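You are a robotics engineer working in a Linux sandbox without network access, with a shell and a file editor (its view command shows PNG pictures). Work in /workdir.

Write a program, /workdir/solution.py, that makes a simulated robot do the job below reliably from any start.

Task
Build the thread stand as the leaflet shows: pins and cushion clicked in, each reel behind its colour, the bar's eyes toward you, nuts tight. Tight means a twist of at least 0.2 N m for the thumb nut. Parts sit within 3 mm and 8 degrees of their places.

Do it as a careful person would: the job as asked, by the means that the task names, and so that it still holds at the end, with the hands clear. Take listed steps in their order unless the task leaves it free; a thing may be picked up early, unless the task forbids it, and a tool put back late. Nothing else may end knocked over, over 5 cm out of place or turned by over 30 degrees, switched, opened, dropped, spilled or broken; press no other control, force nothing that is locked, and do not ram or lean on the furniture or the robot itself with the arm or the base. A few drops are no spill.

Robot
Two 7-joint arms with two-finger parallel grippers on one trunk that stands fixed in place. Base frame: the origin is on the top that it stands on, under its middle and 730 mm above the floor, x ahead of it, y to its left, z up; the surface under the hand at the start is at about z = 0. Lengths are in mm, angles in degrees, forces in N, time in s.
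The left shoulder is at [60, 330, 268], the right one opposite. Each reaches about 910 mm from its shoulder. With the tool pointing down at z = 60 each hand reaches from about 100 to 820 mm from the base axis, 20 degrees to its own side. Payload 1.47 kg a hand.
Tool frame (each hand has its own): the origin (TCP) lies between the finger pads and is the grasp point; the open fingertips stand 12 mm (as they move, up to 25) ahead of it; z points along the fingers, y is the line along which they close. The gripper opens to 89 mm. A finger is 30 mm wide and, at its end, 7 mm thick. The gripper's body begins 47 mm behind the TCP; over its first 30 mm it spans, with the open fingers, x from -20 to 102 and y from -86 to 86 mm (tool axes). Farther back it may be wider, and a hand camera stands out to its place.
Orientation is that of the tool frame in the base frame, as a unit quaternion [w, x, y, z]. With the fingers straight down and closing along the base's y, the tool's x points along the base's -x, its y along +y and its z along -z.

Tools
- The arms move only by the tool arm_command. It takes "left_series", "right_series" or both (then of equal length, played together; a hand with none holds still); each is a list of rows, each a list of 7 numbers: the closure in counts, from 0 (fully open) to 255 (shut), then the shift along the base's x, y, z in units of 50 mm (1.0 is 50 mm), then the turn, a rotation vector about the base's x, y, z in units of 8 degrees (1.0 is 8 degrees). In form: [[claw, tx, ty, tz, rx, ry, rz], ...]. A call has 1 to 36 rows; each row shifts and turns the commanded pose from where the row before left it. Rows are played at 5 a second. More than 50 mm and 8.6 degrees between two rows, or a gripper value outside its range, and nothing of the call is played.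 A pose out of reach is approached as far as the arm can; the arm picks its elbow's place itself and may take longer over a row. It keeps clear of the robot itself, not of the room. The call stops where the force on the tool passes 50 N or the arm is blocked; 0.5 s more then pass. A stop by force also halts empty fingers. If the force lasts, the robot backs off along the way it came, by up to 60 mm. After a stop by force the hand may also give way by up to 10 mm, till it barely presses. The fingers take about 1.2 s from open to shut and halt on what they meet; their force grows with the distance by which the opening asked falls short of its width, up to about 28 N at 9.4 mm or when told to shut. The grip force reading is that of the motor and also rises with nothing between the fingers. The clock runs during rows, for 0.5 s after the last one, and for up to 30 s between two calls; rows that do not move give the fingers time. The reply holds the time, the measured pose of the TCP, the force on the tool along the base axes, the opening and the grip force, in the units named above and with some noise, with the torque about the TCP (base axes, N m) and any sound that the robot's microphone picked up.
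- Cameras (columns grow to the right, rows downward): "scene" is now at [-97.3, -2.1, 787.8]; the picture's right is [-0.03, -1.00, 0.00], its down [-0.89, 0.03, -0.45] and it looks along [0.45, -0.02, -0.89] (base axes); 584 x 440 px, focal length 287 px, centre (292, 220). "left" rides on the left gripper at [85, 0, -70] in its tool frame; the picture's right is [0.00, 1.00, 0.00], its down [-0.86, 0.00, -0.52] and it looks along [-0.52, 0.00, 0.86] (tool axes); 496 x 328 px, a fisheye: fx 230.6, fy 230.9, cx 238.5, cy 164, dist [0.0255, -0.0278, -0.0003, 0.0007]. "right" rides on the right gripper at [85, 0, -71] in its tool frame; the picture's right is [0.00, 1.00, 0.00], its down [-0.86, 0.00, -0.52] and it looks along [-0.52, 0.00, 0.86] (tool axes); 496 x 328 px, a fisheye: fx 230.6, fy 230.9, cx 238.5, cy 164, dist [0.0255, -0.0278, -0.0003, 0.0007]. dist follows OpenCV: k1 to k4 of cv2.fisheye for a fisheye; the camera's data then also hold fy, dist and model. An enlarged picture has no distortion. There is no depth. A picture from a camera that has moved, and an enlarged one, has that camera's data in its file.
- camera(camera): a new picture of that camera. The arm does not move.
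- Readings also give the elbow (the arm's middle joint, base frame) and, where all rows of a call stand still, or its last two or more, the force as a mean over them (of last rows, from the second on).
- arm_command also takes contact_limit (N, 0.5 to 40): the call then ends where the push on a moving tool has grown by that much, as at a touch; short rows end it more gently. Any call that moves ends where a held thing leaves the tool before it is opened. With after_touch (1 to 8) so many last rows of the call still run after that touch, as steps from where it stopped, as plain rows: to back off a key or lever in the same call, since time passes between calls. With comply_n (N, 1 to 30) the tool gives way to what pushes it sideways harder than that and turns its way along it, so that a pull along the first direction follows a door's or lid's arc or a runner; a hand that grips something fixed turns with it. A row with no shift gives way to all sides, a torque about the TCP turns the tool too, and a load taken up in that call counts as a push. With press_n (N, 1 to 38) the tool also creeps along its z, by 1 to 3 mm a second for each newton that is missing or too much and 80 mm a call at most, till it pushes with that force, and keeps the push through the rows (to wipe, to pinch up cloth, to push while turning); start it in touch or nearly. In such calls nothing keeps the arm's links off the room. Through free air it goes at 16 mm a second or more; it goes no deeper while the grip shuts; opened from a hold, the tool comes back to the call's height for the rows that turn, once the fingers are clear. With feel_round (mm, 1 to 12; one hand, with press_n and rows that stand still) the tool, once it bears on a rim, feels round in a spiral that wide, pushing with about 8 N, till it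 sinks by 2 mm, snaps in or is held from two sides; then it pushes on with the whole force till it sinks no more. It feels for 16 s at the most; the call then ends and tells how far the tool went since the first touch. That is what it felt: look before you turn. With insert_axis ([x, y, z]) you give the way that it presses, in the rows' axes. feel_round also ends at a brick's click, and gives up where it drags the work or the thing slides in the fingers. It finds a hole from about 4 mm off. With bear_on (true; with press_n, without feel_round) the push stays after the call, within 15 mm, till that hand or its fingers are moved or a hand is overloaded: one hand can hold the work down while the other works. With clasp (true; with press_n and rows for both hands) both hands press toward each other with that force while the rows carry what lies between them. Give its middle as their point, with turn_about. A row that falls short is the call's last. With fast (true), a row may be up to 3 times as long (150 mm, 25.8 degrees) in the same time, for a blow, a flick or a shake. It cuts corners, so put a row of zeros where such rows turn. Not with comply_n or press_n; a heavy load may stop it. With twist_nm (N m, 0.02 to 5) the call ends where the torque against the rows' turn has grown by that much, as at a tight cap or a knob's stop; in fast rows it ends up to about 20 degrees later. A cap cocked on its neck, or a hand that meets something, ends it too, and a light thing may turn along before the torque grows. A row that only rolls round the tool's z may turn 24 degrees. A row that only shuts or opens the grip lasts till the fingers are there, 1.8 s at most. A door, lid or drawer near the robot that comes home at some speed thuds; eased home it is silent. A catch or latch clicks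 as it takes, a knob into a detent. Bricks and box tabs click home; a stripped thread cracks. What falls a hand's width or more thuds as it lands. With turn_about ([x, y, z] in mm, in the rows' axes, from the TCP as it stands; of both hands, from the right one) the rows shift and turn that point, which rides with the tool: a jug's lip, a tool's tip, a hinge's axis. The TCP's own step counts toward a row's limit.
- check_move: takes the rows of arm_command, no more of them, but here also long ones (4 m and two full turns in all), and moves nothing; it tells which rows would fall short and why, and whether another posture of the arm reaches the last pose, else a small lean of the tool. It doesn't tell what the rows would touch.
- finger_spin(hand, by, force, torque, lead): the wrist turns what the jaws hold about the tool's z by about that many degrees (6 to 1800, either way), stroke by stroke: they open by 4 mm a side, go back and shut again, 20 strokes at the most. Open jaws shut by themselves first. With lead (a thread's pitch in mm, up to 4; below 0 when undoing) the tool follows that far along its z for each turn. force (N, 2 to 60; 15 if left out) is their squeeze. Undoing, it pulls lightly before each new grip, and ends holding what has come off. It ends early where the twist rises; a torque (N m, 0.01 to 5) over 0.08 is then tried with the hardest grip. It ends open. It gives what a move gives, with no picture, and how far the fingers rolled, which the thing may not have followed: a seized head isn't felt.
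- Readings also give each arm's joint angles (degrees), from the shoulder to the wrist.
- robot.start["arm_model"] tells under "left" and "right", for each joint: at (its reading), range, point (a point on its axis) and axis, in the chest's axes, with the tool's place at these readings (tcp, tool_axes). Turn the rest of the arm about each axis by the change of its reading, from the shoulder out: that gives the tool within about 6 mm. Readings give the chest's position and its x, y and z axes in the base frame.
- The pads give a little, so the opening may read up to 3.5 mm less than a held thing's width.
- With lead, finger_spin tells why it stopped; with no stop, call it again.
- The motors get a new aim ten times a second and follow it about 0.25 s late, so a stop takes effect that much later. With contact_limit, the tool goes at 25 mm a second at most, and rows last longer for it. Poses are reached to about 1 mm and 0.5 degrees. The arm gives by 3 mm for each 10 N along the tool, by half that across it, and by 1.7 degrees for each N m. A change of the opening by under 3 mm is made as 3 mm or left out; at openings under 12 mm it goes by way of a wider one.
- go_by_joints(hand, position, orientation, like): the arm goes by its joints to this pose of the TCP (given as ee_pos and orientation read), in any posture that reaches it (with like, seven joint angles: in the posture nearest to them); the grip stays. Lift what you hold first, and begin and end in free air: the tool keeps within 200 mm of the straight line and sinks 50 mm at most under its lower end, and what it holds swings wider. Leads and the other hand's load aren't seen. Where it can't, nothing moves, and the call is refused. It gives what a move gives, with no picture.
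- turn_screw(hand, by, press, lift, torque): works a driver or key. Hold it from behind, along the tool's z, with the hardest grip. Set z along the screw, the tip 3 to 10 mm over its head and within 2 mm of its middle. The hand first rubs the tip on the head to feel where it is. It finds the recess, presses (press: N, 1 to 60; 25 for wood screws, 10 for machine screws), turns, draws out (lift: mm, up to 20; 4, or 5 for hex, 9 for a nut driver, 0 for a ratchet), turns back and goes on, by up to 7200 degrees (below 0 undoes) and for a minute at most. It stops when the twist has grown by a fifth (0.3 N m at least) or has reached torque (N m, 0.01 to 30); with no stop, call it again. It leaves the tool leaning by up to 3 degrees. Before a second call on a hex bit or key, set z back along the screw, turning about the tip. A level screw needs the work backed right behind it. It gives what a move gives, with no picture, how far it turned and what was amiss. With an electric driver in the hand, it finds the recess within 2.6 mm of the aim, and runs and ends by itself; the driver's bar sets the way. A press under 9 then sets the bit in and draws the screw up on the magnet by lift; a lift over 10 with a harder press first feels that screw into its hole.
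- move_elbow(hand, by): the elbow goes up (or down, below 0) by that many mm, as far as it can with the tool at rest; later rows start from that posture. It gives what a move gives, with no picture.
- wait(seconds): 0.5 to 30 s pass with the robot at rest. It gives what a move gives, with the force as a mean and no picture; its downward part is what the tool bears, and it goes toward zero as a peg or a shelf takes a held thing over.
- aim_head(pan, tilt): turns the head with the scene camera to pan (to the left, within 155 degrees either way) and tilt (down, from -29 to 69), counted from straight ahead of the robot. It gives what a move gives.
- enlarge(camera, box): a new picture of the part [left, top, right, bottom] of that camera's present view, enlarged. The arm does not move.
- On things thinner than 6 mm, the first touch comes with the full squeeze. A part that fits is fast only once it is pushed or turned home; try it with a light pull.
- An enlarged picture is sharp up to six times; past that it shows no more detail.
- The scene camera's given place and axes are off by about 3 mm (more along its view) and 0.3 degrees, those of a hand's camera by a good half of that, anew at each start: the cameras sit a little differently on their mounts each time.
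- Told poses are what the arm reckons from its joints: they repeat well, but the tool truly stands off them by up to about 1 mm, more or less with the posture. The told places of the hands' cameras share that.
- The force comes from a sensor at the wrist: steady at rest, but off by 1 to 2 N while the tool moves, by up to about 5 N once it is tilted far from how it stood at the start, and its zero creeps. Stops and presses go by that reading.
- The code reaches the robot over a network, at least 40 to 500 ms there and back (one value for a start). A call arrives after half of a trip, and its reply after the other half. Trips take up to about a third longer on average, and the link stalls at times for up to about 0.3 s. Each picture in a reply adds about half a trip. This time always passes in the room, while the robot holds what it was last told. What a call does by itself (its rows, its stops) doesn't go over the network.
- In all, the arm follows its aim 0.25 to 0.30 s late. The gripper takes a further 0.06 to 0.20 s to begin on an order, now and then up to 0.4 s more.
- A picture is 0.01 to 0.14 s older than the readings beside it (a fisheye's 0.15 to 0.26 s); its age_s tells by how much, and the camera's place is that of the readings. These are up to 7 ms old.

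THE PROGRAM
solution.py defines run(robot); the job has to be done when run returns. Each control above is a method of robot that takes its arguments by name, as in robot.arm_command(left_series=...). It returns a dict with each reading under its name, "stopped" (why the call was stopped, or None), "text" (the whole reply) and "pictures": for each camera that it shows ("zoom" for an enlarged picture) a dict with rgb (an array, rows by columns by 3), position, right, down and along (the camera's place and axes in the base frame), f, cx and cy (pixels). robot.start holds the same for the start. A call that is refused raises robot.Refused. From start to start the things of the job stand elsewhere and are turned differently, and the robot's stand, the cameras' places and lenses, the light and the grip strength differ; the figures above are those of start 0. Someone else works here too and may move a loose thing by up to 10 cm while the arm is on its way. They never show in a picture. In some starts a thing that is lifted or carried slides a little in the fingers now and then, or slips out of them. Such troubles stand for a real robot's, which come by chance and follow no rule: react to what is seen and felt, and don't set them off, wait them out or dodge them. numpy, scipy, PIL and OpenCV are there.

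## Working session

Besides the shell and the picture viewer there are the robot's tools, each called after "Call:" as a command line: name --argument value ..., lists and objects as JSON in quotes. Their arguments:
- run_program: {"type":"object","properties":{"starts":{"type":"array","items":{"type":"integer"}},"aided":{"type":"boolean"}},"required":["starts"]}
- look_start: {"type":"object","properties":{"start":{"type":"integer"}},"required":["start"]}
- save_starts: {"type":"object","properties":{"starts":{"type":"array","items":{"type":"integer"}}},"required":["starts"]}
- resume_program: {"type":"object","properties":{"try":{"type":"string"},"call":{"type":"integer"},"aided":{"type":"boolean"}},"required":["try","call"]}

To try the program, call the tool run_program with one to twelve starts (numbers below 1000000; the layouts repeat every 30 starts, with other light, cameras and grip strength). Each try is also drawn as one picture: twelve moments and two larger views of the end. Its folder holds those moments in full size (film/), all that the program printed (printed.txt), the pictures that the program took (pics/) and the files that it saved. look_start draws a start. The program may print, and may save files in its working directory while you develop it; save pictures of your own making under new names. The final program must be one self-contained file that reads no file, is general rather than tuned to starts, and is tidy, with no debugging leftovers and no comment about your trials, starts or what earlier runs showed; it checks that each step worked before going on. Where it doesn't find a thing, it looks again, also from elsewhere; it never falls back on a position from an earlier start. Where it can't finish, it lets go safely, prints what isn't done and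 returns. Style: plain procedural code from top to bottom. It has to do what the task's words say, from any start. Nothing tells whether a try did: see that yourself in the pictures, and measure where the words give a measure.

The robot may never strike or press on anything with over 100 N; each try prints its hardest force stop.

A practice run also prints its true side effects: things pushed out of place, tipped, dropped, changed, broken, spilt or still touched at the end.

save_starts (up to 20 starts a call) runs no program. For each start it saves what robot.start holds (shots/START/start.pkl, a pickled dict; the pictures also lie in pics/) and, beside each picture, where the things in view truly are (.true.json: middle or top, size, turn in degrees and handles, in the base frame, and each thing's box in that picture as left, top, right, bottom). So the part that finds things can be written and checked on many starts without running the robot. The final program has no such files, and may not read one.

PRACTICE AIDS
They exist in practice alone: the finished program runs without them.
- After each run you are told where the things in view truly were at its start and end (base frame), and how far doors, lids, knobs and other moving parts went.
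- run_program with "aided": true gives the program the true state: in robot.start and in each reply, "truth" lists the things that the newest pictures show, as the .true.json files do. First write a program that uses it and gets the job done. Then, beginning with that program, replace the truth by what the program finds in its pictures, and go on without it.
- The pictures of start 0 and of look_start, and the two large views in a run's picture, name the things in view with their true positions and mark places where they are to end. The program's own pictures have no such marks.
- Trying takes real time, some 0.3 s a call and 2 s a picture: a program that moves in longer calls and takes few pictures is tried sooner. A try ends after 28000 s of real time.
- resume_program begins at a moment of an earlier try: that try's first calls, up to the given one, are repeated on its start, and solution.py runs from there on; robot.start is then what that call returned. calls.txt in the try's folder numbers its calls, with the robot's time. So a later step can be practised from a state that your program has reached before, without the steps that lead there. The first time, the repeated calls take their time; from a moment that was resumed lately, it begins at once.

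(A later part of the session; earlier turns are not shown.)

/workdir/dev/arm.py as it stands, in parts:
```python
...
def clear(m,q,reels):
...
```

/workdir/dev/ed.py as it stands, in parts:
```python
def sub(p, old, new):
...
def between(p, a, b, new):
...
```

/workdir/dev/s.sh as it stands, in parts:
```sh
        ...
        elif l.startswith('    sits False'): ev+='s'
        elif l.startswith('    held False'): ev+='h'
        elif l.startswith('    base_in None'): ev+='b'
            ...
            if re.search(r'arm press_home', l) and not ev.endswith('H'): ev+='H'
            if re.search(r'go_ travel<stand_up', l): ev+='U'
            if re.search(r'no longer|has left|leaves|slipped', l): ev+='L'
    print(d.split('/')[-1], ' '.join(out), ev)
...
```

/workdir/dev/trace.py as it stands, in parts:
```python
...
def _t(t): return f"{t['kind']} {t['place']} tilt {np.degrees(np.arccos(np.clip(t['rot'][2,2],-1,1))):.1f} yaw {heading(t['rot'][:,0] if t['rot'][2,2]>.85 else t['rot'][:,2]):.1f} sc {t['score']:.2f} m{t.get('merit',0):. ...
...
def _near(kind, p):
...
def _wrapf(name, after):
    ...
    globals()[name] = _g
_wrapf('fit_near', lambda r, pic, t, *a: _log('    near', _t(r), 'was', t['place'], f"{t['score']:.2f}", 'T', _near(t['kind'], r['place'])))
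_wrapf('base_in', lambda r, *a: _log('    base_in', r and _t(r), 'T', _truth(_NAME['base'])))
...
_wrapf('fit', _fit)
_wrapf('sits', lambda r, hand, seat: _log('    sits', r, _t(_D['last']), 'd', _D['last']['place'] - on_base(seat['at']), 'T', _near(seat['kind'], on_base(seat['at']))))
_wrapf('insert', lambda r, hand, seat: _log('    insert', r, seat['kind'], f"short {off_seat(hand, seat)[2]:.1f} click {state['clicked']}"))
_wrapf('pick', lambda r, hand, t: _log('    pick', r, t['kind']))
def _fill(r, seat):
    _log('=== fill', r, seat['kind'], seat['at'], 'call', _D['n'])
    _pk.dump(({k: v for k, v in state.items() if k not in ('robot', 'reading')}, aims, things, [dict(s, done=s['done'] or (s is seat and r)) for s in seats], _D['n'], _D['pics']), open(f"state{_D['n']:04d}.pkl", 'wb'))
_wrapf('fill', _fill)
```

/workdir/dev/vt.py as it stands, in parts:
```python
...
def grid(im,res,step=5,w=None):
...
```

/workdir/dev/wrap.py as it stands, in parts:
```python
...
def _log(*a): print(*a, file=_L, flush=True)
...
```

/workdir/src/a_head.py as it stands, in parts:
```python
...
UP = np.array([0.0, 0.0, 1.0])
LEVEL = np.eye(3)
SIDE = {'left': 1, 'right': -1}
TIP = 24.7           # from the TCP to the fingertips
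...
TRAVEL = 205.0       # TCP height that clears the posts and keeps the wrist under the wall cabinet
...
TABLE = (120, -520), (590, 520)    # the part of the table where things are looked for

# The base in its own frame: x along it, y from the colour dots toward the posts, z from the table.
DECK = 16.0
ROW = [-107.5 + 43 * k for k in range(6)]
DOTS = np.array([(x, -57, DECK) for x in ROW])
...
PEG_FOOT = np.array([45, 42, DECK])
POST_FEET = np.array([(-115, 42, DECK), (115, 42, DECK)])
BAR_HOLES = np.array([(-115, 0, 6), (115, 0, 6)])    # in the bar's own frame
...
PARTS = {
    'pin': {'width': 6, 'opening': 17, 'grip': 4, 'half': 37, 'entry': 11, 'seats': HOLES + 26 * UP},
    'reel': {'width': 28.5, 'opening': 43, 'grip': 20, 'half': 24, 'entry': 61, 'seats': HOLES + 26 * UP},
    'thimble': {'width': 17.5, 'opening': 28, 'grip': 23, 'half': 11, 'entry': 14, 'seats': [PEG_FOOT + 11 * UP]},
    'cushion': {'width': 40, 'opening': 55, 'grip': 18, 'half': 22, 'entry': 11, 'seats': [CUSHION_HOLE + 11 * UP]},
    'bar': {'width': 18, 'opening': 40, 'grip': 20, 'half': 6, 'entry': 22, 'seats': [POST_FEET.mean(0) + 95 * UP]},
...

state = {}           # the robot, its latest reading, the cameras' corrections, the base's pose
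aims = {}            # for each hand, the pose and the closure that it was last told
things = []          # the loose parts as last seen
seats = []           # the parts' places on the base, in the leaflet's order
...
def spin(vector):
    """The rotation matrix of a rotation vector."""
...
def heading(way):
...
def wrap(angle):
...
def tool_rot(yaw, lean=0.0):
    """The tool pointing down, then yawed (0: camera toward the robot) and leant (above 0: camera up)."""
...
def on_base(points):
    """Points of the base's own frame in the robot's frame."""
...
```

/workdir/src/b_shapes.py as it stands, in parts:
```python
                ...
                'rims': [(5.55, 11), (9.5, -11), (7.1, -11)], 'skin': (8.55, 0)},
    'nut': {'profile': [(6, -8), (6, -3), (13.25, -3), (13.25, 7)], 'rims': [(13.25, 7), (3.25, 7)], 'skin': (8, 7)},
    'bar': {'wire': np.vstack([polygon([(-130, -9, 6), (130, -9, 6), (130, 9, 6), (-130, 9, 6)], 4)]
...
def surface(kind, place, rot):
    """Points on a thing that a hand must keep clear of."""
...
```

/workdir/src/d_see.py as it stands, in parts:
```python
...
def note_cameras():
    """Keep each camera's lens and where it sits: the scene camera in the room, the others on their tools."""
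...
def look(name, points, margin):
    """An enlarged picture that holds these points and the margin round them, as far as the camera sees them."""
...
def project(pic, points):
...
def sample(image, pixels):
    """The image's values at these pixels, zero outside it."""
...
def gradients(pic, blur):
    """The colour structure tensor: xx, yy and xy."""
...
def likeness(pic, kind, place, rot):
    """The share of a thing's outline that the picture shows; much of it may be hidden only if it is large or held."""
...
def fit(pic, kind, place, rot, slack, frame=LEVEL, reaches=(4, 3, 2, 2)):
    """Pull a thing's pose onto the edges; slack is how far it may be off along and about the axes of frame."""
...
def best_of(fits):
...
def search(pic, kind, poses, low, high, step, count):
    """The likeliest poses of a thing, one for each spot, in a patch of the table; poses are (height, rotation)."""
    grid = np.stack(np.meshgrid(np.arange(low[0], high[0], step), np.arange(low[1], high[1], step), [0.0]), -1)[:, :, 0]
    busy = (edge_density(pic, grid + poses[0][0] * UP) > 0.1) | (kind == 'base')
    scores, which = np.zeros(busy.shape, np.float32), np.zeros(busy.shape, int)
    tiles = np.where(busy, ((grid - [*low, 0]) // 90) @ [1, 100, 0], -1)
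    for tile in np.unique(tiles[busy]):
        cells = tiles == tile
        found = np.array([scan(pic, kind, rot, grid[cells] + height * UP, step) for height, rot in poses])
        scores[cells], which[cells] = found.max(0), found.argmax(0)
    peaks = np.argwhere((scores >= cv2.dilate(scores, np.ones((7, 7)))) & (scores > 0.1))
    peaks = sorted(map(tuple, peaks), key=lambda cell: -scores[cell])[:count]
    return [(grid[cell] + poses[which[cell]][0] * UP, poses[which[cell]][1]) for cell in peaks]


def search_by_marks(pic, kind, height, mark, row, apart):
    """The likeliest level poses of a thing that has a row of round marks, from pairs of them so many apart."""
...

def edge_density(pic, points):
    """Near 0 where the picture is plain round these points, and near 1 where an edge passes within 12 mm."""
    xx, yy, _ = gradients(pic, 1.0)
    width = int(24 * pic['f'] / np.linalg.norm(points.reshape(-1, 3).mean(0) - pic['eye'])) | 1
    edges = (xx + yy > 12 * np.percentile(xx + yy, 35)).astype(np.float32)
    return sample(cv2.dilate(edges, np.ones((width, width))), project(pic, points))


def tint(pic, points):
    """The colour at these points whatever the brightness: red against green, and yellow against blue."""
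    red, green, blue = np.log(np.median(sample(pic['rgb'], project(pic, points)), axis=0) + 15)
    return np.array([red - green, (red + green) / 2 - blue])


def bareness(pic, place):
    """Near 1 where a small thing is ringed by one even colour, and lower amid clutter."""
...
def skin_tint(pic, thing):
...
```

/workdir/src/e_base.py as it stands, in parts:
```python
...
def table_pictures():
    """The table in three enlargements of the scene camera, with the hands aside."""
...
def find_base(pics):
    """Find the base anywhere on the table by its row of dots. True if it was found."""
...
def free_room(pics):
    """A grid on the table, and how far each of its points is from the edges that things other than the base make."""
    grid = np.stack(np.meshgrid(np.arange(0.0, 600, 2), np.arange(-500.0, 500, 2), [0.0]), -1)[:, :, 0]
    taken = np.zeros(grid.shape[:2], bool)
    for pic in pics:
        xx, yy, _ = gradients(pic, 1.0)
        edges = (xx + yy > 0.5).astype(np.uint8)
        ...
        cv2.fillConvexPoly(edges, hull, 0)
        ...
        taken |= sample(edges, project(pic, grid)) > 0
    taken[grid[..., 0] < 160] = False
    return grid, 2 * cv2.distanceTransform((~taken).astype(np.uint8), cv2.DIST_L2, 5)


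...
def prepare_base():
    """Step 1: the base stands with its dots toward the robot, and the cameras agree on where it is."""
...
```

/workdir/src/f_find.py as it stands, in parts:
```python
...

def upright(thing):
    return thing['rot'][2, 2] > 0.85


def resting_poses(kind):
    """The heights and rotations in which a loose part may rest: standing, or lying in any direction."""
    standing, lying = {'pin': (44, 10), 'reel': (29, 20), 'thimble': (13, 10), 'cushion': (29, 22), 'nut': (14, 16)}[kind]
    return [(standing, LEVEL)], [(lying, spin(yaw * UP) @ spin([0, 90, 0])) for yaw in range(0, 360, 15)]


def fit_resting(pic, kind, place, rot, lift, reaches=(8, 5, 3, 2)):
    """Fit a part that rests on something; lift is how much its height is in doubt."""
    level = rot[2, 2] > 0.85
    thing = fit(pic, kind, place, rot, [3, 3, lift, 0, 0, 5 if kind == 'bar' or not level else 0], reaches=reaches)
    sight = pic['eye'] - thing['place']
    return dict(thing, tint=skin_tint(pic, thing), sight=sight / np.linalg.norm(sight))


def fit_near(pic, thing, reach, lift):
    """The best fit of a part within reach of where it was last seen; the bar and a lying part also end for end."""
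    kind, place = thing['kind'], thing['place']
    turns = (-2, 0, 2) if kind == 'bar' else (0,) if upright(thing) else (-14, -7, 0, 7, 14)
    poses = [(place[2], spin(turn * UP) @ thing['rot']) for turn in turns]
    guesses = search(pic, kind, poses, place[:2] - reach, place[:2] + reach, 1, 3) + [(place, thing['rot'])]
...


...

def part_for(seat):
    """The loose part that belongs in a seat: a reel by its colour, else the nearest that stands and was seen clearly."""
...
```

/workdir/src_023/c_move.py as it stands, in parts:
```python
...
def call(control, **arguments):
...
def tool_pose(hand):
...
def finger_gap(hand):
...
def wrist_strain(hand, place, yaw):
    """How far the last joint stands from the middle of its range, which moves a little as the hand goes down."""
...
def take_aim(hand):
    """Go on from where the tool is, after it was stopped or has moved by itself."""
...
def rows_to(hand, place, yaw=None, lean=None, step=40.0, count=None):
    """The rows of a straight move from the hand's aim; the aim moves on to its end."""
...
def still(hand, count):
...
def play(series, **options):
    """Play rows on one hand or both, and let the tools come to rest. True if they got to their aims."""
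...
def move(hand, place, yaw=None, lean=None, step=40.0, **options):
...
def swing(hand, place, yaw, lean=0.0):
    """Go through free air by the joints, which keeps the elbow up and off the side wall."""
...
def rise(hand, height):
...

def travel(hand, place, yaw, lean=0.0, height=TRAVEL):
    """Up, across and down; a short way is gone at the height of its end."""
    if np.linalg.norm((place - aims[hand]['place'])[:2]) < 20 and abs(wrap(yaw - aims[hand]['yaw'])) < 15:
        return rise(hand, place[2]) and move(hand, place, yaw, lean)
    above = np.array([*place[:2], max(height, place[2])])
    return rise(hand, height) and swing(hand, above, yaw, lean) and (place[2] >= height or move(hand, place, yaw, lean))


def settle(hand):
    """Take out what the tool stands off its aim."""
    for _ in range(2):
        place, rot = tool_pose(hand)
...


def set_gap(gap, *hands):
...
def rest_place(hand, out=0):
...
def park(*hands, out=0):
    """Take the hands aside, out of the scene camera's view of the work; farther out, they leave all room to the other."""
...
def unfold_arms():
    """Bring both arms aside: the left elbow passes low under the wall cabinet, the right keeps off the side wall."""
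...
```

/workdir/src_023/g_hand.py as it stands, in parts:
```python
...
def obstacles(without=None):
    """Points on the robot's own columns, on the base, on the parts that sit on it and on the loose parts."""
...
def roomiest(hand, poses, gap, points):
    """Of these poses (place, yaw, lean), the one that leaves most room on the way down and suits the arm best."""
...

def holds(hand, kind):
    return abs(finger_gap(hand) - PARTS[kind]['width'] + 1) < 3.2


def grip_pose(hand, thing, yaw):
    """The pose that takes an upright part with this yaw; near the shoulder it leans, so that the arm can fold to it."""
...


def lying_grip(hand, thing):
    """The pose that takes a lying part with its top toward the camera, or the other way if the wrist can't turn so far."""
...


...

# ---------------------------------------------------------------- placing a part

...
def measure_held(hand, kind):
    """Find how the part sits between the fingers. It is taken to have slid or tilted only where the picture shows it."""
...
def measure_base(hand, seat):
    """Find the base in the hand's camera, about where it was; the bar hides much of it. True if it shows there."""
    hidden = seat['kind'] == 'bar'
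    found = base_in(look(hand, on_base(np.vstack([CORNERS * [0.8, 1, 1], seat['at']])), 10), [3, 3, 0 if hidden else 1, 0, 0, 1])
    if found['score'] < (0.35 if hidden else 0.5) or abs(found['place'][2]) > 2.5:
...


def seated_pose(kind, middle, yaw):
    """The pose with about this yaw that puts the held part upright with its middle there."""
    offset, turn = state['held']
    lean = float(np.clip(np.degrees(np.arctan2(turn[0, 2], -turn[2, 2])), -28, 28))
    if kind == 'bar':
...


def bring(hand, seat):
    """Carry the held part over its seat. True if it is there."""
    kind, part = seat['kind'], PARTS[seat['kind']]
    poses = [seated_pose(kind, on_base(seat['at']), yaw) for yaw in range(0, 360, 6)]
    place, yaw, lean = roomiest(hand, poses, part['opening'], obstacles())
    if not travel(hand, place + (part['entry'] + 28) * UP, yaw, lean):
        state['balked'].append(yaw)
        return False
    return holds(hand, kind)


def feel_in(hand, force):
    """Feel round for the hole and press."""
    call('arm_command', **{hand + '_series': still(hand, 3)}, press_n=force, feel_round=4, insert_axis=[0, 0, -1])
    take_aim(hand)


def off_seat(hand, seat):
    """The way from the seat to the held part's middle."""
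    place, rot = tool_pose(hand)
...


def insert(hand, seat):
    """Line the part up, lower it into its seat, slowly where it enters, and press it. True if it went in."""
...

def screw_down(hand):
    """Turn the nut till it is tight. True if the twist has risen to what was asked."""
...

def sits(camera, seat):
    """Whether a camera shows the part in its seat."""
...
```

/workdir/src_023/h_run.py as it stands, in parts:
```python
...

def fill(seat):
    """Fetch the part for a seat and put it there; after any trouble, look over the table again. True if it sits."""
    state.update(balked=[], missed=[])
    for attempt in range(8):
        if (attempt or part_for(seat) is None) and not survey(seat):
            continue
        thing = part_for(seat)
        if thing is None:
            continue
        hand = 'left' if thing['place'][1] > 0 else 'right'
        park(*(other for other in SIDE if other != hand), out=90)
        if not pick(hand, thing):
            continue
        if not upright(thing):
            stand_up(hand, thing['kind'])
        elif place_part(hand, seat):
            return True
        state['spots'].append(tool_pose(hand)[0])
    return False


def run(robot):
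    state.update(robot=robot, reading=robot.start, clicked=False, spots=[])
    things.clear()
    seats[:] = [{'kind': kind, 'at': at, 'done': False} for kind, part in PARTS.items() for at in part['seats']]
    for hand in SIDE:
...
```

```bash
cd /workdir && python - <<'E'
exec(open('dev/ed.py').read())
# ---- head
between('src/a_head.py','TABLE = ','\n\n# The base',"""TABLE = (70, -520), (590, 520)    # the part of the table where things are looked for
MEETING = np.array([330.0, 0.0, 235.0])    # where one hand passes a part to the other""")
sub('src/a_head.py',"\nstate = {} ","""
# For each turned part: the height of its middle as it stands ready, the tilts at which it can rest after a fall,
# and, for a grip that leaves its top free, how far along it from its middle the fingers reach and its width there.
FALLS = {
    'pin': {'standing': 44, 'tilts': [93], 'foot': 9, 'width': 6},
    'reel': {'standing': 29, 'tilts': [90], 'foot': -6, 'width': 28.5},
    'thimble': {'standing': 13, 'tilts': [94, 180], 'foot': -4, 'width': 18.5},
    'cushion': {'standing': 29, 'tilts': [33, 95, 180], 'foot': -13, 'width': 6},
    'nut': {'standing': 14, 'tilts': [90, 180], 'foot': -4, 'width': 12},
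}

state = {} """)
sub('src/b_shapes.py',"'rims': [(13.25, 7), (3.25, 7)], 'skin': (8, 7)},","'skin': (8, 7),\n            'rims': [(13.25, 7), (3.25, 7), (6, -8), (3.25, -8)]},")
# ---- moving
between('src/c_move.py','def travel(','def settle','''def travel(hand, place, yaw, lean=0.0, height=TRAVEL):
    """Up, across (if need be by way of the resting place) and down till a touch; a short way is gone at the height of its end."""
    if np.linalg.norm((place - aims[hand]['place'])[:2]) < 20 and abs(wrap(yaw - aims[hand]['yaw'])) < 15:
        return rise(hand, place[2]) and move(hand, place, yaw, lean, contact_limit=8)
    above = np.array([*place[:2], max(height, place[2])])
    return (rise(hand, height)
            and (swing(hand, above, yaw, lean) or swing(hand, rest_place(hand), 90 * SIDE[hand]) and swing(hand, above, yaw, lean))
            and (place[2] >= height or move(hand, place, yaw, lean, contact_limit=8)))


''')
# ---- seeing
sub('src/d_see.py',"""    busy = (edge_density(pic, grid + poses[0][0] * UP) > 0.1) | (kind == 'base')
""","""    busy = (notable(pic, grid + poses[0][0] * UP) > 0.1) | (kind == 'base')
""")
between('src/d_see.py','def edge_density','def tint','''def notable(pic, points):
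    """Near 1 within 12 mm of an edge or, if the picture comes with an earlier one, of a change; else near 0."""
    if 'earlier' in pic:
        now, earlier = (cv2.GaussianBlur(np.log(view['rgb'] + 15), (0, 0), 2) for view in (pic, pic['earlier']))
        marked = np.abs(now - earlier - np.median(now - earlier, axis=(0, 1))).max(2) > 0.12
    else:
        xx, yy, _ = gradients(pic, 1.0)
        marked = xx + yy > 12 * np.percentile(xx + yy, 35)
    width = int(24 * pic['f'] / np.linalg.norm(points.reshape(-1, 3).mean(0) - pic['eye'])) | 1
    return sample(cv2.dilate(marked.astype(np.float32), np.ones((width, width))), project(pic, points))


''')
# ---- finding
between('src/f_find.py','def upright','def fit_near','''def upright(thing):
    return thing['rot'][2, 2] > 0.97


def fallen_poses(kind, floors):
    """The heights and rotations in which a part may come to rest on floors of these heights, also standing."""
    poses = []
    for tilt in [0] + FALLS[kind]['tilts']:
        depth = -surface(kind, np.zeros(3), spin([0, tilt, 0]))[:, 2].min()
        yaws = np.arange(0, 360, 170 / PARTS[kind]['half']) if tilt % 180 else [0]
        poses += [(floor + depth, spin(yaw * UP) @ spin([0, tilt, 0])) for floor in floors for yaw in yaws]
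    return poses


def fit_resting(pic, kind, place, rot, doubt, reaches=(8, 5, 3, 2)):
    """Fit a part that rests on something; doubt is how much its height and, unless it stands, its tilt may be off."""
    free = kind == 'bar' or abs(rot[2, 2]) < 0.999
    thing = fit(pic, kind, place, rot, [3, 3, doubt, doubt * free, doubt * free, 5 * free], reaches=reaches)
    sight = pic['eye'] - thing['place']
    return dict(thing, tint=skin_tint(pic, thing), sight=sight / np.linalg.norm(sight))


''')
between('src/f_find.py','def fit_near','def part_for','''def fit_near(pic, thing):
    """The best fit of a part in a close picture, about as it was last seen; the bar and a fallen part also end for end."""
    kind, place = thing['kind'], thing['place']
    turns = (-2, 0, 2) if kind == 'bar' else (0,) if upright(thing) else (-14, -7, 0, 7, 14)
    poses = [(place[2], spin(turn * UP) @ thing['rot']) for turn in turns]
    guesses = search(pic, kind, poses, place[:2] - 20, place[:2] + 20, 1, 3) + [(place, thing['rot'])]
    if len(turns) > 1:
        guesses += [(place, spin(180 * UP) @ rot) for place, rot in guesses]
    return best_of(fit_resting(pic, kind, *guess, 3) for guess in guesses)


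def fit_any_way(pic, thing):
    """The best fit of a part in a close picture; unless it plainly stands as it seemed to, it may rest in any way."""
    kind, place = thing['kind'], thing['place']
    found = fit_near(pic, thing)
    if found['score'] > (0.6 if upright(thing) else 0.75) or kind == 'bar':
        return found
    others = [fit_resting(pic, kind, *guess, 3) for floor in (0, 6, 13, 19)
              for guess in search(pic, kind, fallen_poses(kind, [floor]), place[:2] - 22, place[:2] + 22, 1.5, 3)]
    return best_of([found] + [other for other in others if other['score'] > 0.5])


def plausible(thing):
    """Whether a find has its kind's colour, and is neither a fixture of the base nor a part that is in its place."""
    red, yellow = thing['tint']
    steel = -0.25 < red < 0.45 and yellow < 0.55
    coloured = {'pin': steel, 'thimble': steel, 'cushion': red > 0.45 > yellow - 0.2 or thing['rot'][2, 2] < 0, 'nut': yellow > 0.65,
                'reel': abs(thing['sight'] @ thing['rot'][:, 2]) < 0.965, 'bar': True}[thing['kind']]
    taken = [(PEG_FOOT + 7 * UP, 11)] + [(foot + height * UP, 11) for foot in POST_FEET for height in range(5, 111, 15)]
    taken += [(seat['at'], 11 + 8 * (seat['kind'] in ('reel', 'cushion'))) for seat in seats if seat['done']]
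    return coloured and all(np.linalg.norm(np.cross(on_base(at) - thing['place'], thing['sight'])) > room for at, room in taken)


def merit_of(pic, find):
    """A find's likeness, less something where a close look found nothing, and where it showed before it can have fallen.

    The thimble mirrors the table and shows only faintly, so it also counts if it lies by itself near the other parts.
    """
    missed = sum(np.linalg.norm((find['place'] - spot)[:2]) < 20 for spot in state['missed'])
    merit = find['score'] - 0.2 * missed - 0.04 * (not upright(find))
    if 'earlier' in pic:
        return merit - max(0, likeness(pic['earlier'], find['kind'], find['place'], find['rot']) - 0.1)
    if find['kind'] == 'thimble' or not upright(find):
        astray = min((np.linalg.norm((find['place'] - spot)[:2]) for spot in state['spots']), default=0)
        merit += 0.35 * (bareness(pic, find['place']) - 0.6) - min(0.002 * max(astray - 115, 0), 0.25)
    return merit


def find_parts(pics, kind, pose_sets, least):
    """Add the likeliest parts of a kind to the loose things, as many as are missing."""
    wanted = sum(seat['kind'] == kind and not seat['done'] for seat in seats) - sum(thing['kind'] == kind for thing in things)
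    finds = []
    for pic in pics if wanted else []:
        if kind == 'bar':
            guesses = [guess for height in (20, 7) for guess in search_by_marks(pic, 'bar', height, 'hole', BAR_HOLES, 1)]
        else:
            guesses = [guess for poses in pose_sets for guess in search(pic, kind, poses, *TABLE, 2, wanted + 4)]
        fits = [fit_resting(pic, kind, *guess, 0, (4, 3, 2)) for guess in guesses]
        finds += [dict(find, merit=merit_of(pic, find)) for find in fits if plausible(find)]
    for find in sorted(finds, key=lambda find: -find['merit']):
        if wanted and find['merit'] > least and all(np.linalg.norm((find['place'] - thing['place'])[:2]) > 18 for thing in things):
            things.append(find)
            wanted -= 1
            if find['score'] > 0.6 and kind != 'thimble':
                state['spots'].append(find['place'])


def survey(seat):
    """Look over the table from the head and both hands for the loose parts; for this seat's, also fallen or half hidden."""
    wide = table_pictures()
    if not find_base(wide):
        return False
    sides = [look(hand, [(x, SIDE[hand] * y, 20) for x in (170, 490) for y in (200, 440)], 0) for hand in SIDE]
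    pics = sides + [look('scene', [(x + dx, y + dy, 20) for dx in (-135, 135) for dy in (-130, 130)], 0)
                    for x in (220, 445) for y in (390, 195, 0, -195, -390)]
    first = state.setdefault('first pictures', pics)
    things.clear()
    find_parts(wide + sides, 'bar', [], 0.4)
    standing = {kind: [(FALLS[kind]['standing'], LEVEL)] for kind in ('reel', 'cushion', 'nut', 'pin', 'thimble')}
    for kind, poses in standing.items():
        find_parts(pics, kind, [poses], 0.6 if kind == 'thimble' else 0.5)
    kind = seat['kind']
    if part_for(seat) is None and kind in FALLS and kind in state['touched']:
        find_parts([dict(pic, earlier=earlier) for pic, earlier in zip(pics, first)], kind, [fallen_poses(kind, [4])], 0.3)
    if part_for(seat) is None and kind in FALLS:
        find_parts(pics, kind, [standing[kind], fallen_poses(kind, [2])], 0.36)
    return True


def part_in(seat, camera):
    """The part as a camera shows it in its seat, home or not yet, or None."""
    kind, place = seat['kind'], on_base(seat['at'])
    half = PARTS[kind]['half']
    ends = on_base(POST_FEET + 95 * UP) if kind == 'bar' else [place - half * UP, place + half * UP]
    pic = look(camera, ends, 30)
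    found = best_of(fit(pic, kind, place + height * UP, state['base'][1], [1, 1, 2, 0, 0, 0.5 * (kind == 'bar')], reaches=(8, 5, 3, 2))
                    for height in (0, 4, 8))
    return found if found['score'] > 0.4 and np.linalg.norm((found['place'] - place)[:2]) < 3 else None


''')
sub('src/e_base.py',"    taken[grid[..., 0] < 160] = False\n","    taken[grid[..., 0] < 160] = False\n")
# ---- taking
between('src/g_hand.py','def holds','def grip_pose','''def holds(hand, width=None):
    """Whether the shut fingers have something between them, and of this width if one is given."""
    return finger_gap(hand) > 2.5 and (width is None or abs(finger_gap(hand) - width + 1) < 3.2)


def slant_for(thing):
    """How a part is taken: by its top (0), by its foot from the side (90) or by its foot from the end (180)."""
    return int(np.digitize(-thing['rot'][2, 2], [-0.64, 0.7])) * 90


''')
between('src/g_hand.py','def lying_grip','# ---------------------------------------------------------------- placing','''def fallen_grip(thing, yaw):
    """The pose that takes a fallen part with this yaw, which must put the fingers at its sides."""
    kind, axis, slant = thing['kind'], thing['rot'][:, 2], slant_for(thing)
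    toward = tool_rot(yaw)[:, 0] @ axis
    way = np.copysign(1, toward)
    lean = float(np.clip(way * slant - np.degrees(np.arctan2(toward, axis[2])), -20, 20))
    along = FALLS[kind]['foot'] if slant else PARTS[kind]['grip'] - TIP
    on_fingers = [15 * way, 0, TIP - 7] if slant == 90 else [0, 0, TIP]
    return thing['place'] + along * axis - tool_rot(yaw, lean) @ on_fingers, yaw, lean


def best_grip(hand, thing):
    """The roomiest grip with no neighbour before the camera; for the bar, one that suits the wrist at both ends of the way."""
    kind, axis = thing['kind'], thing['rot'][:, 2]
    if kind == 'bar':
        ends = (thing['place'], heading(thing['rot'][:, 0])), (state['base'][0], heading(state['base'][1][:, 0]))
        flip = min((0, 180), key=lambda flip: max(wrist_strain(hand, place, yaw + flip) for place, yaw in ends))
        return grip_pose(hand, thing, ends[0][1] + flip)
    ways = [thing['place'] - other['place'] for other in things if other is not thing]
    yaws = [yaw for yaw in range(0, 360, 6) if all(abs(wrap(yaw - heading(way))) > 9 for way in ways if np.linalg.norm(way) < 60)]
    if upright(thing):
        poses = [grip_pose(hand, thing, yaw) for yaw in yaws]
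    else:
        poses = [fallen_grip(thing, yaw) for yaw in (yaws if axis[2] < -0.999 else (heading(axis), heading(-axis)))]
    return roomiest(hand, poses, PARTS[kind]['opening'], obstacles(thing))


def look_closely(hand, thing):
    """Hover over a part and find it in the hand's camera. The pose that takes it, or None if it is not there."""
    kind, part = thing['kind'], PARTS[thing['kind']]
    for _ in range(4):
        place, yaw, lean = best_grip(hand, thing)
        found = {'score': 0}
        if travel(hand, place + (part['half'] + TIP - part['grip'] + (65 if kind == 'bar' else 22)) * UP, yaw, lean):
            span = 115 * thing['rot'][:, 0] if kind == 'bar' else (0.6 if upright(thing) else 1) * part['half'] * thing['rot'][:, 2]
            found = fit_any_way(look(hand, [thing['place'] - span, thing['place'] + span], 36), thing)
        if found['score'] < 0.4:
            state['balked'].append(yaw)
            state['missed'].append(thing['place'])
            return None
        moved = np.linalg.norm((found['place'] - thing['place'])[:2])
        thing.update(place=found['place'], rot=found['rot'])
        pose = grip_pose(hand, thing, yaw) if upright(thing) and kind != 'bar' else best_grip(hand, thing)
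        if moved < 8 and abs(wrap(pose[1] - yaw)) < 20:
            return pose
    return None


def take(hand, thing):
    """Shut the fingers on a part. True if they hold it."""
    kind, part = thing['kind'], PARTS[thing['kind']]
    set_gap(part['opening'], hand)
    pose = look_closely(hand, thing)
    if pose is None:
        return False
    state['touched'].add(kind)
    state['balked'].append(pose[1])
    move(hand, pose[0] + (part['half'] + TIP - part['grip'] + 10) * UP, *pose[1:])
    settle(hand)
    if not move(hand, pose[0], contact_limit=4):
        if tool_pose(hand)[0][2] > pose[0][2] + 6.5:
            return False
        move(hand, aims[hand]['place'] + UP)
    set_gap(0, hand)
    place, rot = tool_pose(hand)
    state['held'] = (thing['place'] - place) @ rot * [1, 0, 1], rot.T @ thing['rot']
    state['taken'] = place, *pose[1:]
    if holds(hand, (FALLS if slant_for(thing) else PARTS)[kind]['width']):
        return True
    if not holds(hand):
        state['missed'].append(thing['place'])
    set_gap(part['opening'], hand)
    return False


def lift(hand, thing):
    """Lift a part that was taken, unless it is caught on something. True if it came."""
    if move(hand, aims[hand]['place'] + 14 * UP, contact_limit=8) and holds(hand):
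        things[:] = [other for other in things if other is not thing]
        return True
    set_gap(PARTS[thing['kind']]['opening'], hand)
    return False


def put_back(hand, kind):
    """Set a held part down where it was taken; if the arm does not get there, lower it where it is."""
    place, yaw, lean = state['taken']
    if not any(travel(hand, place + 40 * UP, yaw, lean) for _ in range(2)):
        place = np.array([*aims[hand]['place'][:2], TIP])
    move(hand, place - 2 * UP, contact_limit=3)
    set_gap(PARTS[kind]['opening'], hand)


def held_slant():
    """How far the held part's top is turned from the palm toward the camera."""
    axis = state['held'][1][:, 2]
    return float(np.degrees(np.arctan2(axis[0], -axis[2])))


def hand_over(giver, taker, kind):
    """Pass a part that is held by its foot to the other hand, which takes it by its top. True if that hand has it."""
    part, (offset, turn), slant = PARTS[kind], state['held'], held_slant()
    yaw = np.copysign(90, slant) * SIDE[giver]
    giving, taking = tool_rot(yaw, slant / 2), tool_rot(yaw, -slant / 2)
    fingers = (np.array([(x, 0, z) for x in (-15, 15) for z in np.arange(TIP, -20, -1)]) - offset) @ giving.T @ taking
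    depth = max(part['grip'], TIP + 2.5 - fingers[np.abs(fingers[:, 0]) < 19, 2].min(initial=0 + TIP))
    set_gap(part['opening'], taker)
    if (travel(giver, MEETING - giving @ offset, yaw, slant / 2) and holds(giver)
            and swing(taker, MEETING - (depth + 70) * taking[:, 2], yaw, -slant / 2)):
        move(taker, MEETING - (depth + part['half'] + 12) * taking[:, 2])
        settle(giver)
        settle(taker)
        move(taker, MEETING - depth * taking[:, 2], step=4, contact_limit=3)
        set_gap(0, taker)
        if holds(taker):
            place, rot = tool_pose(taker)
            state['held'] = (MEETING - place) @ rot * [1, 0, 1], rot.T @ giving @ turn
            set_gap(part['opening'], giver)
            move(giver, aims[giver]['place'] - 70 * giving[:, 2])
            park(giver, out=90)
            return holds(taker)
        set_gap(part['opening'], taker)
        move(taker, aims[taker]['place'] - 70 * taking[:, 2])
    park(taker, out=90)
    if holds(giver):
        put_back(giver, kind)
    return False


''')
# ---- placing
sub('src/g_hand.py',"""    hidden = seat['kind'] == 'bar'
""","""    hidden = seat['kind'] in ('bar', 'nut')
""")
sub('src/g_hand.py',"lean = float(np.clip(np.degrees(np.arctan2(turn[0, 2], -turn[2, 2])), -28, 28))","lean = float(np.clip(held_slant(), -30, 30))")
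between('src/g_hand.py','def bring','def off_seat','''def bring(hand, seat):
    """Carry the held part over its seat. True if it is there."""
    kind, part, middle = seat['kind'], PARTS[seat['kind']], on_base(seat['at'])
    points = obstacles()
    points = points[np.linalg.norm((points - middle)[:, :2], axis=1) > 10]
    place, yaw, lean = roomiest(hand, [seated_pose(kind, middle, yaw) for yaw in range(0, 360, 6)], part['opening'], points)
    if not travel(hand, place + (part['entry'] + 28) * UP, yaw, lean):
        state['balked'].append(yaw)
        return False
    return holds(hand)


def press(hand, force, rows=3, **feeling):
    """Press straight down, if asked after feeling round for the hole."""
    call('arm_command', **{hand + '_series': still(hand, rows)}, press_n=force, insert_axis=[0, 0, -1], **feeling)
    take_aim(hand)


''')
between('src/g_hand.py','def insert','def screw_down','''def lower(hand, seat):
    """Line the part up and lower it to its seat, slowly where it enters. True unless it met something too early."""
    kind, entry = seat['kind'], PARTS[seat['kind']]['entry']
    measure_held(hand, kind)
    place, yaw, lean = seated_pose(kind, on_base(seat['at']), aims[hand]['yaw'])
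    if move(hand, place + (entry + 4) * UP, yaw, lean, contact_limit=4):
        settle(hand)
        play({hand: rows_to(hand, place + (entry - 5) * UP, step=1.2) + rows_to(hand, place - 3 * UP)}, contact_limit=3)
    short = off_seat(hand, seat)[2]
    if short > entry + 3.5:
        offset, turn = state['held']
        state['held'] = offset + [0, 0, min(short - entry, TIP + PARTS[kind]['half'] - 3 - offset[2])], turn
    return short <= entry + 3.5 and holds(hand)


def insert(hand, seat):
    """Press the part into its seat; one that should click and does not is set straight and pressed again. True if it is in."""
    kind, entry = seat['kind'], PARTS[seat['kind']]['entry']
    if kind not in ('pin', 'cushion'):
        if off_seat(hand, seat)[2] > (entry - 2.2 if kind == 'nut' else 2.5):
            press(hand, 10, feel_round=4)
        return off_seat(hand, seat)[2] < entry - 2.2
    straight = aims[hand]['place']
    press(hand, 28, feel_round=4)
    if state['clicked'] or not measure_held(hand, kind):
        return state['clicked']
    off, tilt = off_seat(hand, seat), tool_pose(hand)[1] @ state['held'][1]
    if off[2] > 6 or np.linalg.norm(off[:2]) > 4 or tilt[2, 2] < np.cos(np.radians(7)):
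        return False
    move(hand, [*straight[:2], aims[hand]['place'][2]], step=1)
    press(hand, 30, rows=10)
    return True


def press_home(hand, seat):
    """Press a part that stands in its seat home with the shut fingers. True if it clicked or is as low as it belongs."""
    part = PARTS[seat['kind']]
    top = on_base(seat['at']) + (part['half'] + TIP) * UP
    move(hand, top + (part['entry'] + 6) * UP, lean=0.0)
    set_gap(0, hand)
    move(hand, top - 3 * UP, step=2, contact_limit=3)
    press(hand, 30, rows=10)
    home = state['clicked'] or tool_pose(hand)[0][2] < top[2] + 1
    move(hand, top + (part['entry'] + 9) * UP)
    set_gap(part['opening'], hand)
    return home


''')
between('src/g_hand.py','def sits',None,'''def sits(seat, camera):
    """Whether a camera shows the part home in its seat."""
    found = part_in(seat, camera)
    return found is not None and np.linalg.norm(found['place'] - on_base(seat['at'])) < 3


def finish_seat(hand, seat):
    """Make a part that has entered its seat fast and let go. True if it has clicked, or is seen to sit."""
    kind, part = seat['kind'], PARTS[seat['kind']]
    fast = kind != 'nut' or screw_down(hand)
    set_gap(part['opening'], hand)
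    rise(hand, seat['at'][2] + part['half'] + TIP + 20)
    if kind in ('pin', 'cushion'):
        return state['clicked'] or press_home(hand, seat)
    if fast and sits(seat, hand):
        return True
    if kind == 'bar':
        press_home(hand, seat)
    return fast and find_base(table_pictures()) and sits(seat, 'scene')


def place_part(hand, seat):
    """Put the held part in its seat; where the hand does not see the base, the head looks for it. True if it sits."""
    state['balked'], base_known = [], False
    for _ in range(8):
        if bring(hand, seat):
            if not (measure_base(hand, seat) or base_known):
                base_known = find_base(table_pictures())
            elif lower(hand, seat) and insert(hand, seat):
                return finish_seat(hand, seat)
        if not holds(hand):
            return False
    put_back(hand, seat['kind'])
    return False
''')
between('src/h_run.py','def fill','def run','''def fill(seat):
    """Fetch the part for a seat and put it there; after any trouble, look over the table again. True if it sits."""
    state.update(balked=[], missed=[])
    for attempt in range(10):
        if (attempt or part_for(seat) is None) and not survey(seat):
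            continue
        entered = part_in(seat, 'scene') if attempt else None
        thing = entered or part_for(seat)
        if thing is None:
            continue
        hand, other = ('left', 'right') if thing['place'][1] > 0 else ('right', 'left')
        park(other, out=90)
        state['clicked'] = False
        if not take(hand, thing):
            continue
        if entered and insert(hand, seat):
            if finish_seat(hand, seat):
                return True
        elif lift(hand, thing) and (not slant_for(thing) or hand_over(hand, other, thing['kind'])):
            if place_part(other if slant_for(thing) else hand, seat):
                return True
    return False


''')
sub('src/h_run.py',"clicked=False, spots=[])","clicked=False, spots=[], touched=set())")
sub('src/h_run.py',"    state.update(robot=robot","    state.clear()\n    state.update(robot=robot")
E
grep -n "clicked" src/*.py; grep -n "free_room\|'room'" src/*.py
```

```text
src/c_move.py:7:        state['clicked'] |= any(sound in str(reply.get('heard')) for sound in ('snap', 'click'))
src/g_hand.py:285:    if state['clicked'] or not measure_held(hand, kind):
src/g_hand.py:286:        return state['clicked']
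src/g_hand.py:296:    """Press a part that stands in its seat home with the shut fingers. True if it clicked or is as low as it belongs."""
src/g_hand.py:303:    home = state['clicked'] or tool_pose(hand)[0][2] < top[2] + 1
src/g_hand.py:327:    """Make a part that has entered its seat fast and let go. True if it has clicked, or is seen to sit."""
src/g_hand.py:333:        return state['clicked'] or press_home(hand, seat)
src/h_run.py:15:        state['clicked'] = False
src/h_run.py:29:    state.update(robot=robot, reading=robot.start, clicked=False, spots=[], touched=set())
src/e_base.py:25:def free_room(pics):
src/e_base.py:44:    grid, room = free_room(pics)
```

```bash
cd /workdir && python - <<'E'
exec(open('dev/ed.py').read())
sub('src/g_hand.py',"initial=0 + TIP","initial=TIP")
sub('src/f_find.py',"""    taken += [(seat['at'], 11 + 8 * (seat['kind'] in ('reel', 'cushion'))) for seat in seats if seat['done']]
""","""    taken += [(seat['at'], 11 + 8 * (seat['kind'] in ('reel', 'cushion'))) for seat in seats if seat['done'] or seat is state['seat']]
""")
sub('src/f_find.py',"nor a part that is in its place.","nor in a seat.")
between('src/h_run.py','def fill','def run','''def fill(seat):
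    """Fetch the part for a seat and put it there; after any trouble, look over the table and at the seat. True if it sits."""
    state.update(seat=seat, balked=[], missed=[])
    taken = False
    for attempt in range(10):
        if (attempt or part_for(seat) is None) and not survey(seat):
            continue
        entered = part_in(seat, 'scene') if taken else None
        thing = entered or part_for(seat)
        if thing is None:
            state['missed'].clear()
            continue
        hand, other = ('left', 'right') if thing['place'][1] > 0 else ('right', 'left')
        park(other, out=90)
        state['clicked'] = False
        taken = take(hand, thing)
        if taken and entered and insert(hand, seat):
            if finish_seat(hand, seat):
                return True
        elif taken and lift(hand, thing) and (not slant_for(thing) or hand_over(hand, other, thing['kind'])):
            if place_part(other if slant_for(thing) else hand, seat):
                return True
    return False


''')
sub('dev/trace.py',"""_wrapf('sits', lambda r, hand, seat: _log('    sits', r, _t(_D['last']), 'd', _D['last']['place'] - on_base(seat['at']), 'T', _near(seat['kind'], on_base(seat['at']))))
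""","""_wrapf('sits', lambda r, seat, cam: _log('    sits', r, cam))
_wrapf('part_in', lambda r, seat, cam: _log('    part_in', r is not None, _t(r or _D['last']), 'd', (r or _D['last'])['place'] - on_base(seat['at']), 'T', _near(seat['kind'], on_base(seat['at']))))
_wrapf('hand_over', lambda r, *a: _log('    hand_over', r, *a, state['held'][0], f'{held_slant():.1f}'))
_wrapf('lower', lambda r, hand, seat: r or _log('    insert False (lower)', f"short {off_seat(hand, seat)[2]:.1f}"))
_wrapf('lift', lambda r, *a: r or _log('    pick False (lift)'))
""")
sub('dev/trace.py',"_wrapf('pick', ","_wrapf('take', ")
sub('dev/trace.py',"_wrapf('fit_near', ","_wrapf('fit_any_way', ")
sub('dev/trace.py',"""f"{t['score']:.2f}", 'T'""","""f"{t['score']:.2f} tilt {np.degrees(np.arccos(np.clip(t['rot'][2,2],-1,1))):.0f}", 'T'""")
sub('dev/trace.py',"if k not in ('robot', 'reading')","if k not in ('robot', 'reading', 'first pictures')")
sub('dev/s.sh',"            if re.search(r'go_ travel<stand_up', l): ev+='U'\n","")
sub('dev/s.sh',"        elif l.startswith('    held False')","        elif l.startswith('    hand_over'): ev+='U' if 'True' in l else 'V'\n        elif l.startswith('    DROP'): ev+='D'\n        elif l.startswith('    held False')")
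sub('dev/v.sh',"arm travel.*\\] $","arm travel.*\\] $|^ sits True")
E
cat > dev/e30.py <<'E'


# ---- practice: only some seats, with made drops
_PLAN = PLAN_HERE
_fill0, _bring0 = fill, bring
_rng = np.random.default_rng(int(_tm.time() * 1000) % 100000)
def fill(seat):
    k = seats.index(seat) if False else [s is seat for s in seats].index(True)
    if k not in _PLAN:
        return None
    _D['drop'] = _PLAN[k]
    return _fill0(seat)
def bring(hand, seat):
    if _D['drop']:
        _D['drop'] -= 1
        here = aims[hand]['place']; share = max(0, _rng.uniform(-0.8, 0.8))
        rise(hand, _rng.uniform(120, 205) if share == 0 else 205)
        if share: move(hand, [*(here + share * (on_base(seat['at']) - here))[:2], 205])
        set_gap(PARTS[seat['kind']]['opening'], hand); aims[hand]['claw'] = 255.0
        call('arm_command', **{hand + '_series': still(hand, 6)})
        _log('    DROP', seat['kind'], tool_pose(hand)[0])
        return False
    return _bring0(hand, seat)
def _run0(robot):
    state.update(robot=robot, reading=robot.start, clicked=False, spots=[], touched=set())
    seats[:] = [{'kind': kind, 'at': at, 'done': False} for kind, part in PARTS.items() for at in part['seats']]
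    for hand in SIDE:
        aims[hand] = {'claw': 0.0}; take_aim(hand)
    note_cameras()
    if unfold_arms() and prepare_base():
        for seat in seats:
            seat['done'] = bool(fill(seat))
    park(*SIDE)
E
cat > dev/mkp.sh <<'E'
#!/bin/bash
cd /workdir; sed "s/PLAN_HERE/$1/" dev/e30.py > /tmp/e30.py; dev/mk.sh dev/wrap.py dev/trace.py /tmp/e30.py
E
chmod +x dev/mkp.sh; dev/mkp.sh '{12: 0}'; sed -i 's/state.update(base=P\[-1\]\[.base.\],missed=\[\],spots=\[\])/state.clear(); state.update(base=P[-1]["base"],missed=[],spots=[],touched=set(),seat=None)/' dev/t53.py; python dev/t53.py 022_start{12,19,24,7,17,42,54,3}
```

```text
1363 solution.py
12 69s | pin 0.75 0.71 0.69 0.60 0.59 0.53 | ree 0.80 0.77 0.73 0.73 0.72 0.71 | cus 0.73 | thi 0.57L | nut 0.86 0.85 | bar 0.52
19 70s | pin 0.71 0.70 0.69 0.64 0.60 0.60 | ree 0.82 0.78 0.77 0.75 0.74 0.70 | cus 0.82 | thi 0.76L | nut 0.90 0.90 | bar 0.78
24 60s | pin 0.69 0.63 0.63 0.62 0.59 0.57 | ree 0.83 0.81 0.79 0.79 0.70 0.65 | cus 0.79 | thi 0.62L | nut 0.91 0.85 | bar 0.77
7 64s | pin 0.80 0.76 0.70 0.66 0.66 0.60 | ree 0.85 0.80 0.77 0.74 0.74 0.73 | cus 0.97 | thi 0.58 | nut 0.91 0.91 | bar 0.77
17 21s | pin 0.74 0.74 0.73 0.72 0.69 0.67 | ree 0.84 0.81 0.81 0.80 0.78 0.78 | cus 0.77 | thi 0.60 | nut 0.83 0.80 | bar 0.61
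42 57s | pin 0.75 0.69 0.69 0.68 0.68 0.64 | ree 0.80 0.80 0.79 0.76 0.76 0.74 | cus 0.80 | thi 0.62L | nut 0.92 0.89 | bar 0.63
54 69s | pin 0.72 0.67 0.67 0.65 0.62 0.57 | ree 0.84 0.83 0.82 0.82 0.80 0.77 | cus 0.81 | thi 0.70L | nut 0.93 0.91 | bar 0.77
3 23s | pin 0.89 0.88 0.87 0.85 0.83 0.68 | ree 0.80 0.80 0.79 0.79 0.77 0.75 | cus 0.85 | thi 0.77 | nut 0.92 0.91 | bar 0.57
```

Call:
run_program --starts '[12,19,24]' --aided true

```text
start 12: the program ran to its end; ended at 762 s after 316 calls; force stops 0; side effects: none; picture: runs/024_start12/film.png
truly, at the start (base frame, mm): thread stand base middle [356.0, 138.0, 64.0], turned -22.0 degrees; cotton reel middle [375.0, 323.0, 30.0], turned 0.0 degrees; cotton reel middle [315.0, 387.0, 30.0], turned 0.0 degrees; cotton reel middle [435.0, 323.0, 30.0], turned 0.0 degrees; cotton reel middle [315.0, 323.0, 30.0], turned 0.0 degrees; cotton reel middle [435.0, 387.0, 30.0], turned 0.0 degrees; cotton reel middle [375.0, 387.0, 30.0], turned 0.0 degrees; thimble middle [450.0, -280.0, 9.0], turned -178.0 degrees; guide bar middle [405.0, -120.0, 20.0], turned 0.0 degrees; reel pin middle [300.0, -165.0, 45.0], turned 0.0 degrees; reel pin middle [300.0, -210.0, 45.0], turned 0.0 degrees; reel pin middle [335.0, -165.0, 45.0], turned 0.0 degrees; reel pin middle [335.0, -210.0, 45.0], turned 0.0 degrees; reel pin middle [370.0, -165.0, 45.0], turned 0.0 degrees; reel pin middle [370.0, -210.0, 45.0], turned 0.0 degrees; pin cushion middle [419.0, -188.0, 30.0], turned 0.0 degrees
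truly, at the end (base frame, mm): thread stand base middle [320.0, 77.0, 64.0], turned -88.0 degrees; cotton reel middle [375.0, 323.0, 30.0], turned 0.0 degrees; cotton reel middle [315.0, 387.0, 30.0], turned 0.0 degrees; cotton reel middle [435.0, 323.0, 30.0], turned 0.0 degrees; cotton reel middle [315.0, 323.0, 30.0], turned 0.0 degrees; cotton reel middle [435.0, 387.0, 30.0], turned 0.0 degrees; cotton reel middle [375.0, 387.0, 30.0], turned 0.0 degrees; thimble middle [450.0, -280.0, 9.0], turned -178.0 degrees; guide bar middle [405.0, -120.0, 20.0], turned 0.0 degrees; reel pin middle [300.0, -165.0, 45.0], turned 0.0 degrees; reel pin middle [300.0, -210.0, 45.0], turned 0.0 degrees; reel pin middle [335.0, -165.0, 45.0], turned 0.0 degrees; reel pin middle [335.0, -210.0, 45.0], turned 0.0 degrees; reel pin middle [370.0, -165.0, 45.0], turned 0.0 degrees; reel pin middle [370.0, -210.0, 45.0], turned 0.0 degrees; pin cushion middle [419.0, -188.0, 30.0], turned 0.0 degrees

start 19: the program ran to its end; ended at 765 s after 355 calls; force stops 0; side effects: none; picture: runs/024_start19/film.png
truly, at the start (base frame, mm): thread stand base middle [315.0, -9.0, 64.0], turned 169.0 degrees; cotton reel middle [325.0, 173.0, 30.0], turned 0.0 degrees; cotton reel middle [265.0, 237.0, 30.0], turned 0.0 degrees; cotton reel middle [385.0, 173.0, 30.0], turned 0.0 degrees; cotton reel middle [265.0, 173.0, 30.0], turned 0.0 degrees; cotton reel middle [385.0, 237.0, 30.0], turned 0.0 degrees; cotton reel middle [325.0, 237.0, 30.0], turned 0.0 degrees; thimble middle [339.0, -438.0, 9.0], turned -173.0 degrees; guide bar middle [355.0, -270.0, 20.0], turned 0.0 degrees; reel pin middle [250.0, -315.0, 45.0], turned 0.0 degrees; reel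 pin middle [250.0, -360.0, 45.0], turned 0.0 degrees; reel pin middle [285.0, -315.0, 45.0], turned 0.0 degrees; reel pin middle [285.0, -360.0, 45.0], turned 0.0 degrees; reel pin middle [320.0, -315.0, 45.0], turned 0.0 degrees; reel pin middle [320.0, -360.0, 45.0], turned 0.0 degrees; pin cushion middle [369.0, -338.0, 30.0], turned 0.0 degrees
truly, at the end (base frame, mm): thread stand base middle [273.0, -46.0, 64.0], turned -92.0 degrees; cotton reel middle [325.0, 173.0, 30.0], turned 0.0 degrees; cotton reel middle [265.0, 237.0, 30.0], turned 0.0 degrees; cotton reel middle [385.0, 173.0, 30.0], turned 0.0 degrees; cotton reel middle [265.0, 173.0, 30.0], turned 0.0 degrees; cotton reel middle [385.0, 237.0, 30.0], turned 0.0 degrees; cotton reel middle [325.0, 237.0, 30.0], turned 0.0 degrees; thimble middle [339.0, -438.0, 9.0], turned -173.0 degrees; guide bar middle [355.0, -270.0, 20.0], turned 0.0 degrees; reel pin middle [250.0, -315.0, 45.0], turned 0.0 degrees; reel pin middle [250.0, -360.0, 45.0], turned 0.0 degrees; reel pin middle [285.0, -315.0, 45.0], turned 0.0 degrees; reel pin middle [285.0, -360.0, 45.0], turned 0.0 degrees; reel pin middle [320.0, -315.0, 45.0], turned 0.0 degrees; reel pin middle [320.0, -360.0, 45.0], turned 0.0 degrees; pin cushion middle [369.0, -338.0, 30.0], turned 0.0 degrees

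start 24: the program ran to its end; ended at 761 s after 325 calls; force stops 0; side effects: none; picture: runs/024_start24/film.png
truly, at the start (base frame, mm): thread stand base middle [284.0, -83.0, 64.0], turned -20.0 degrees; cotton reel middle [325.0, 173.0, 30.0], turned 0.0 degrees; cotton reel middle [265.0, 237.0, 30.0], turned 0.0 degrees; cotton reel middle [385.0, 173.0, 30.0], turned 0.0 degrees; cotton reel middle [265.0, 173.0, 30.0], turned 0.0 degrees; cotton reel middle [385.0, 237.0, 30.0], turned 0.0 degrees; cotton reel middle [325.0, 237.0, 30.0], turned 0.0 degrees; thimble middle [364.0, -432.0, 9.0], turned 1.0 degrees; guide bar middle [355.0, -270.0, 20.0], turned 0.0 degrees; reel pin middle [250.0, -315.0, 45.0], turned 0.0 degrees; reel pin middle [250.0, -360.0, 45.0], turned 0.0 degrees; reel pin middle [285.0, -315.0, 45.0], turned 0.0 degrees; reel pin middle [285.0, -360.0, 45.0], turned 0.0 degrees; reel pin middle [320.0, -315.0, 45.0], turned 0.0 degrees; reel pin middle [320.0, -360.0, 45.0], turned 0.0 degrees; pin cushion middle [369.0, -338.0, 30.0], turned 0.0 degrees
truly, at the end (base frame, mm): thread stand base middle [273.0, -38.0, 64.0], turned -89.0 degrees; cotton reel middle [325.0, 173.0, 30.0], turned 0.0 degrees; cotton reel middle [265.0, 237.0, 30.0], turned 0.0 degrees; cotton reel middle [385.0, 173.0, 30.0], turned 0.0 degrees; cotton reel middle [265.0, 173.0, 30.0], turned 0.0 degrees; cotton reel middle [385.0, 237.0, 30.0], turned 0.0 degrees; cotton reel middle [325.0, 237.0, 30.0], turned 0.0 degrees; thimble middle [364.0, -432.0, 9.0], turned 1.0 degrees; guide bar middle [355.0, -270.0, 20.0], turned 0.0 degrees; reel pin middle [250.0, -315.0, 45.0], turned 0.0 degrees; reel pin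 middle [250.0, -360.0, 45.0], turned 0.0 degrees; reel pin middle [285.0, -315.0, 45.0], turned 0.0 degrees; reel pin middle [285.0, -360.0, 45.0], turned 0.0 degrees; reel pin middle [320.0, -315.0, 45.0], turned 0.0 degrees; reel pin middle [320.0, -360.0, 45.0], turned 0.0 degrees; pin cushion middle [369.0, -338.0, 30.0], turned 0.0 degrees
```

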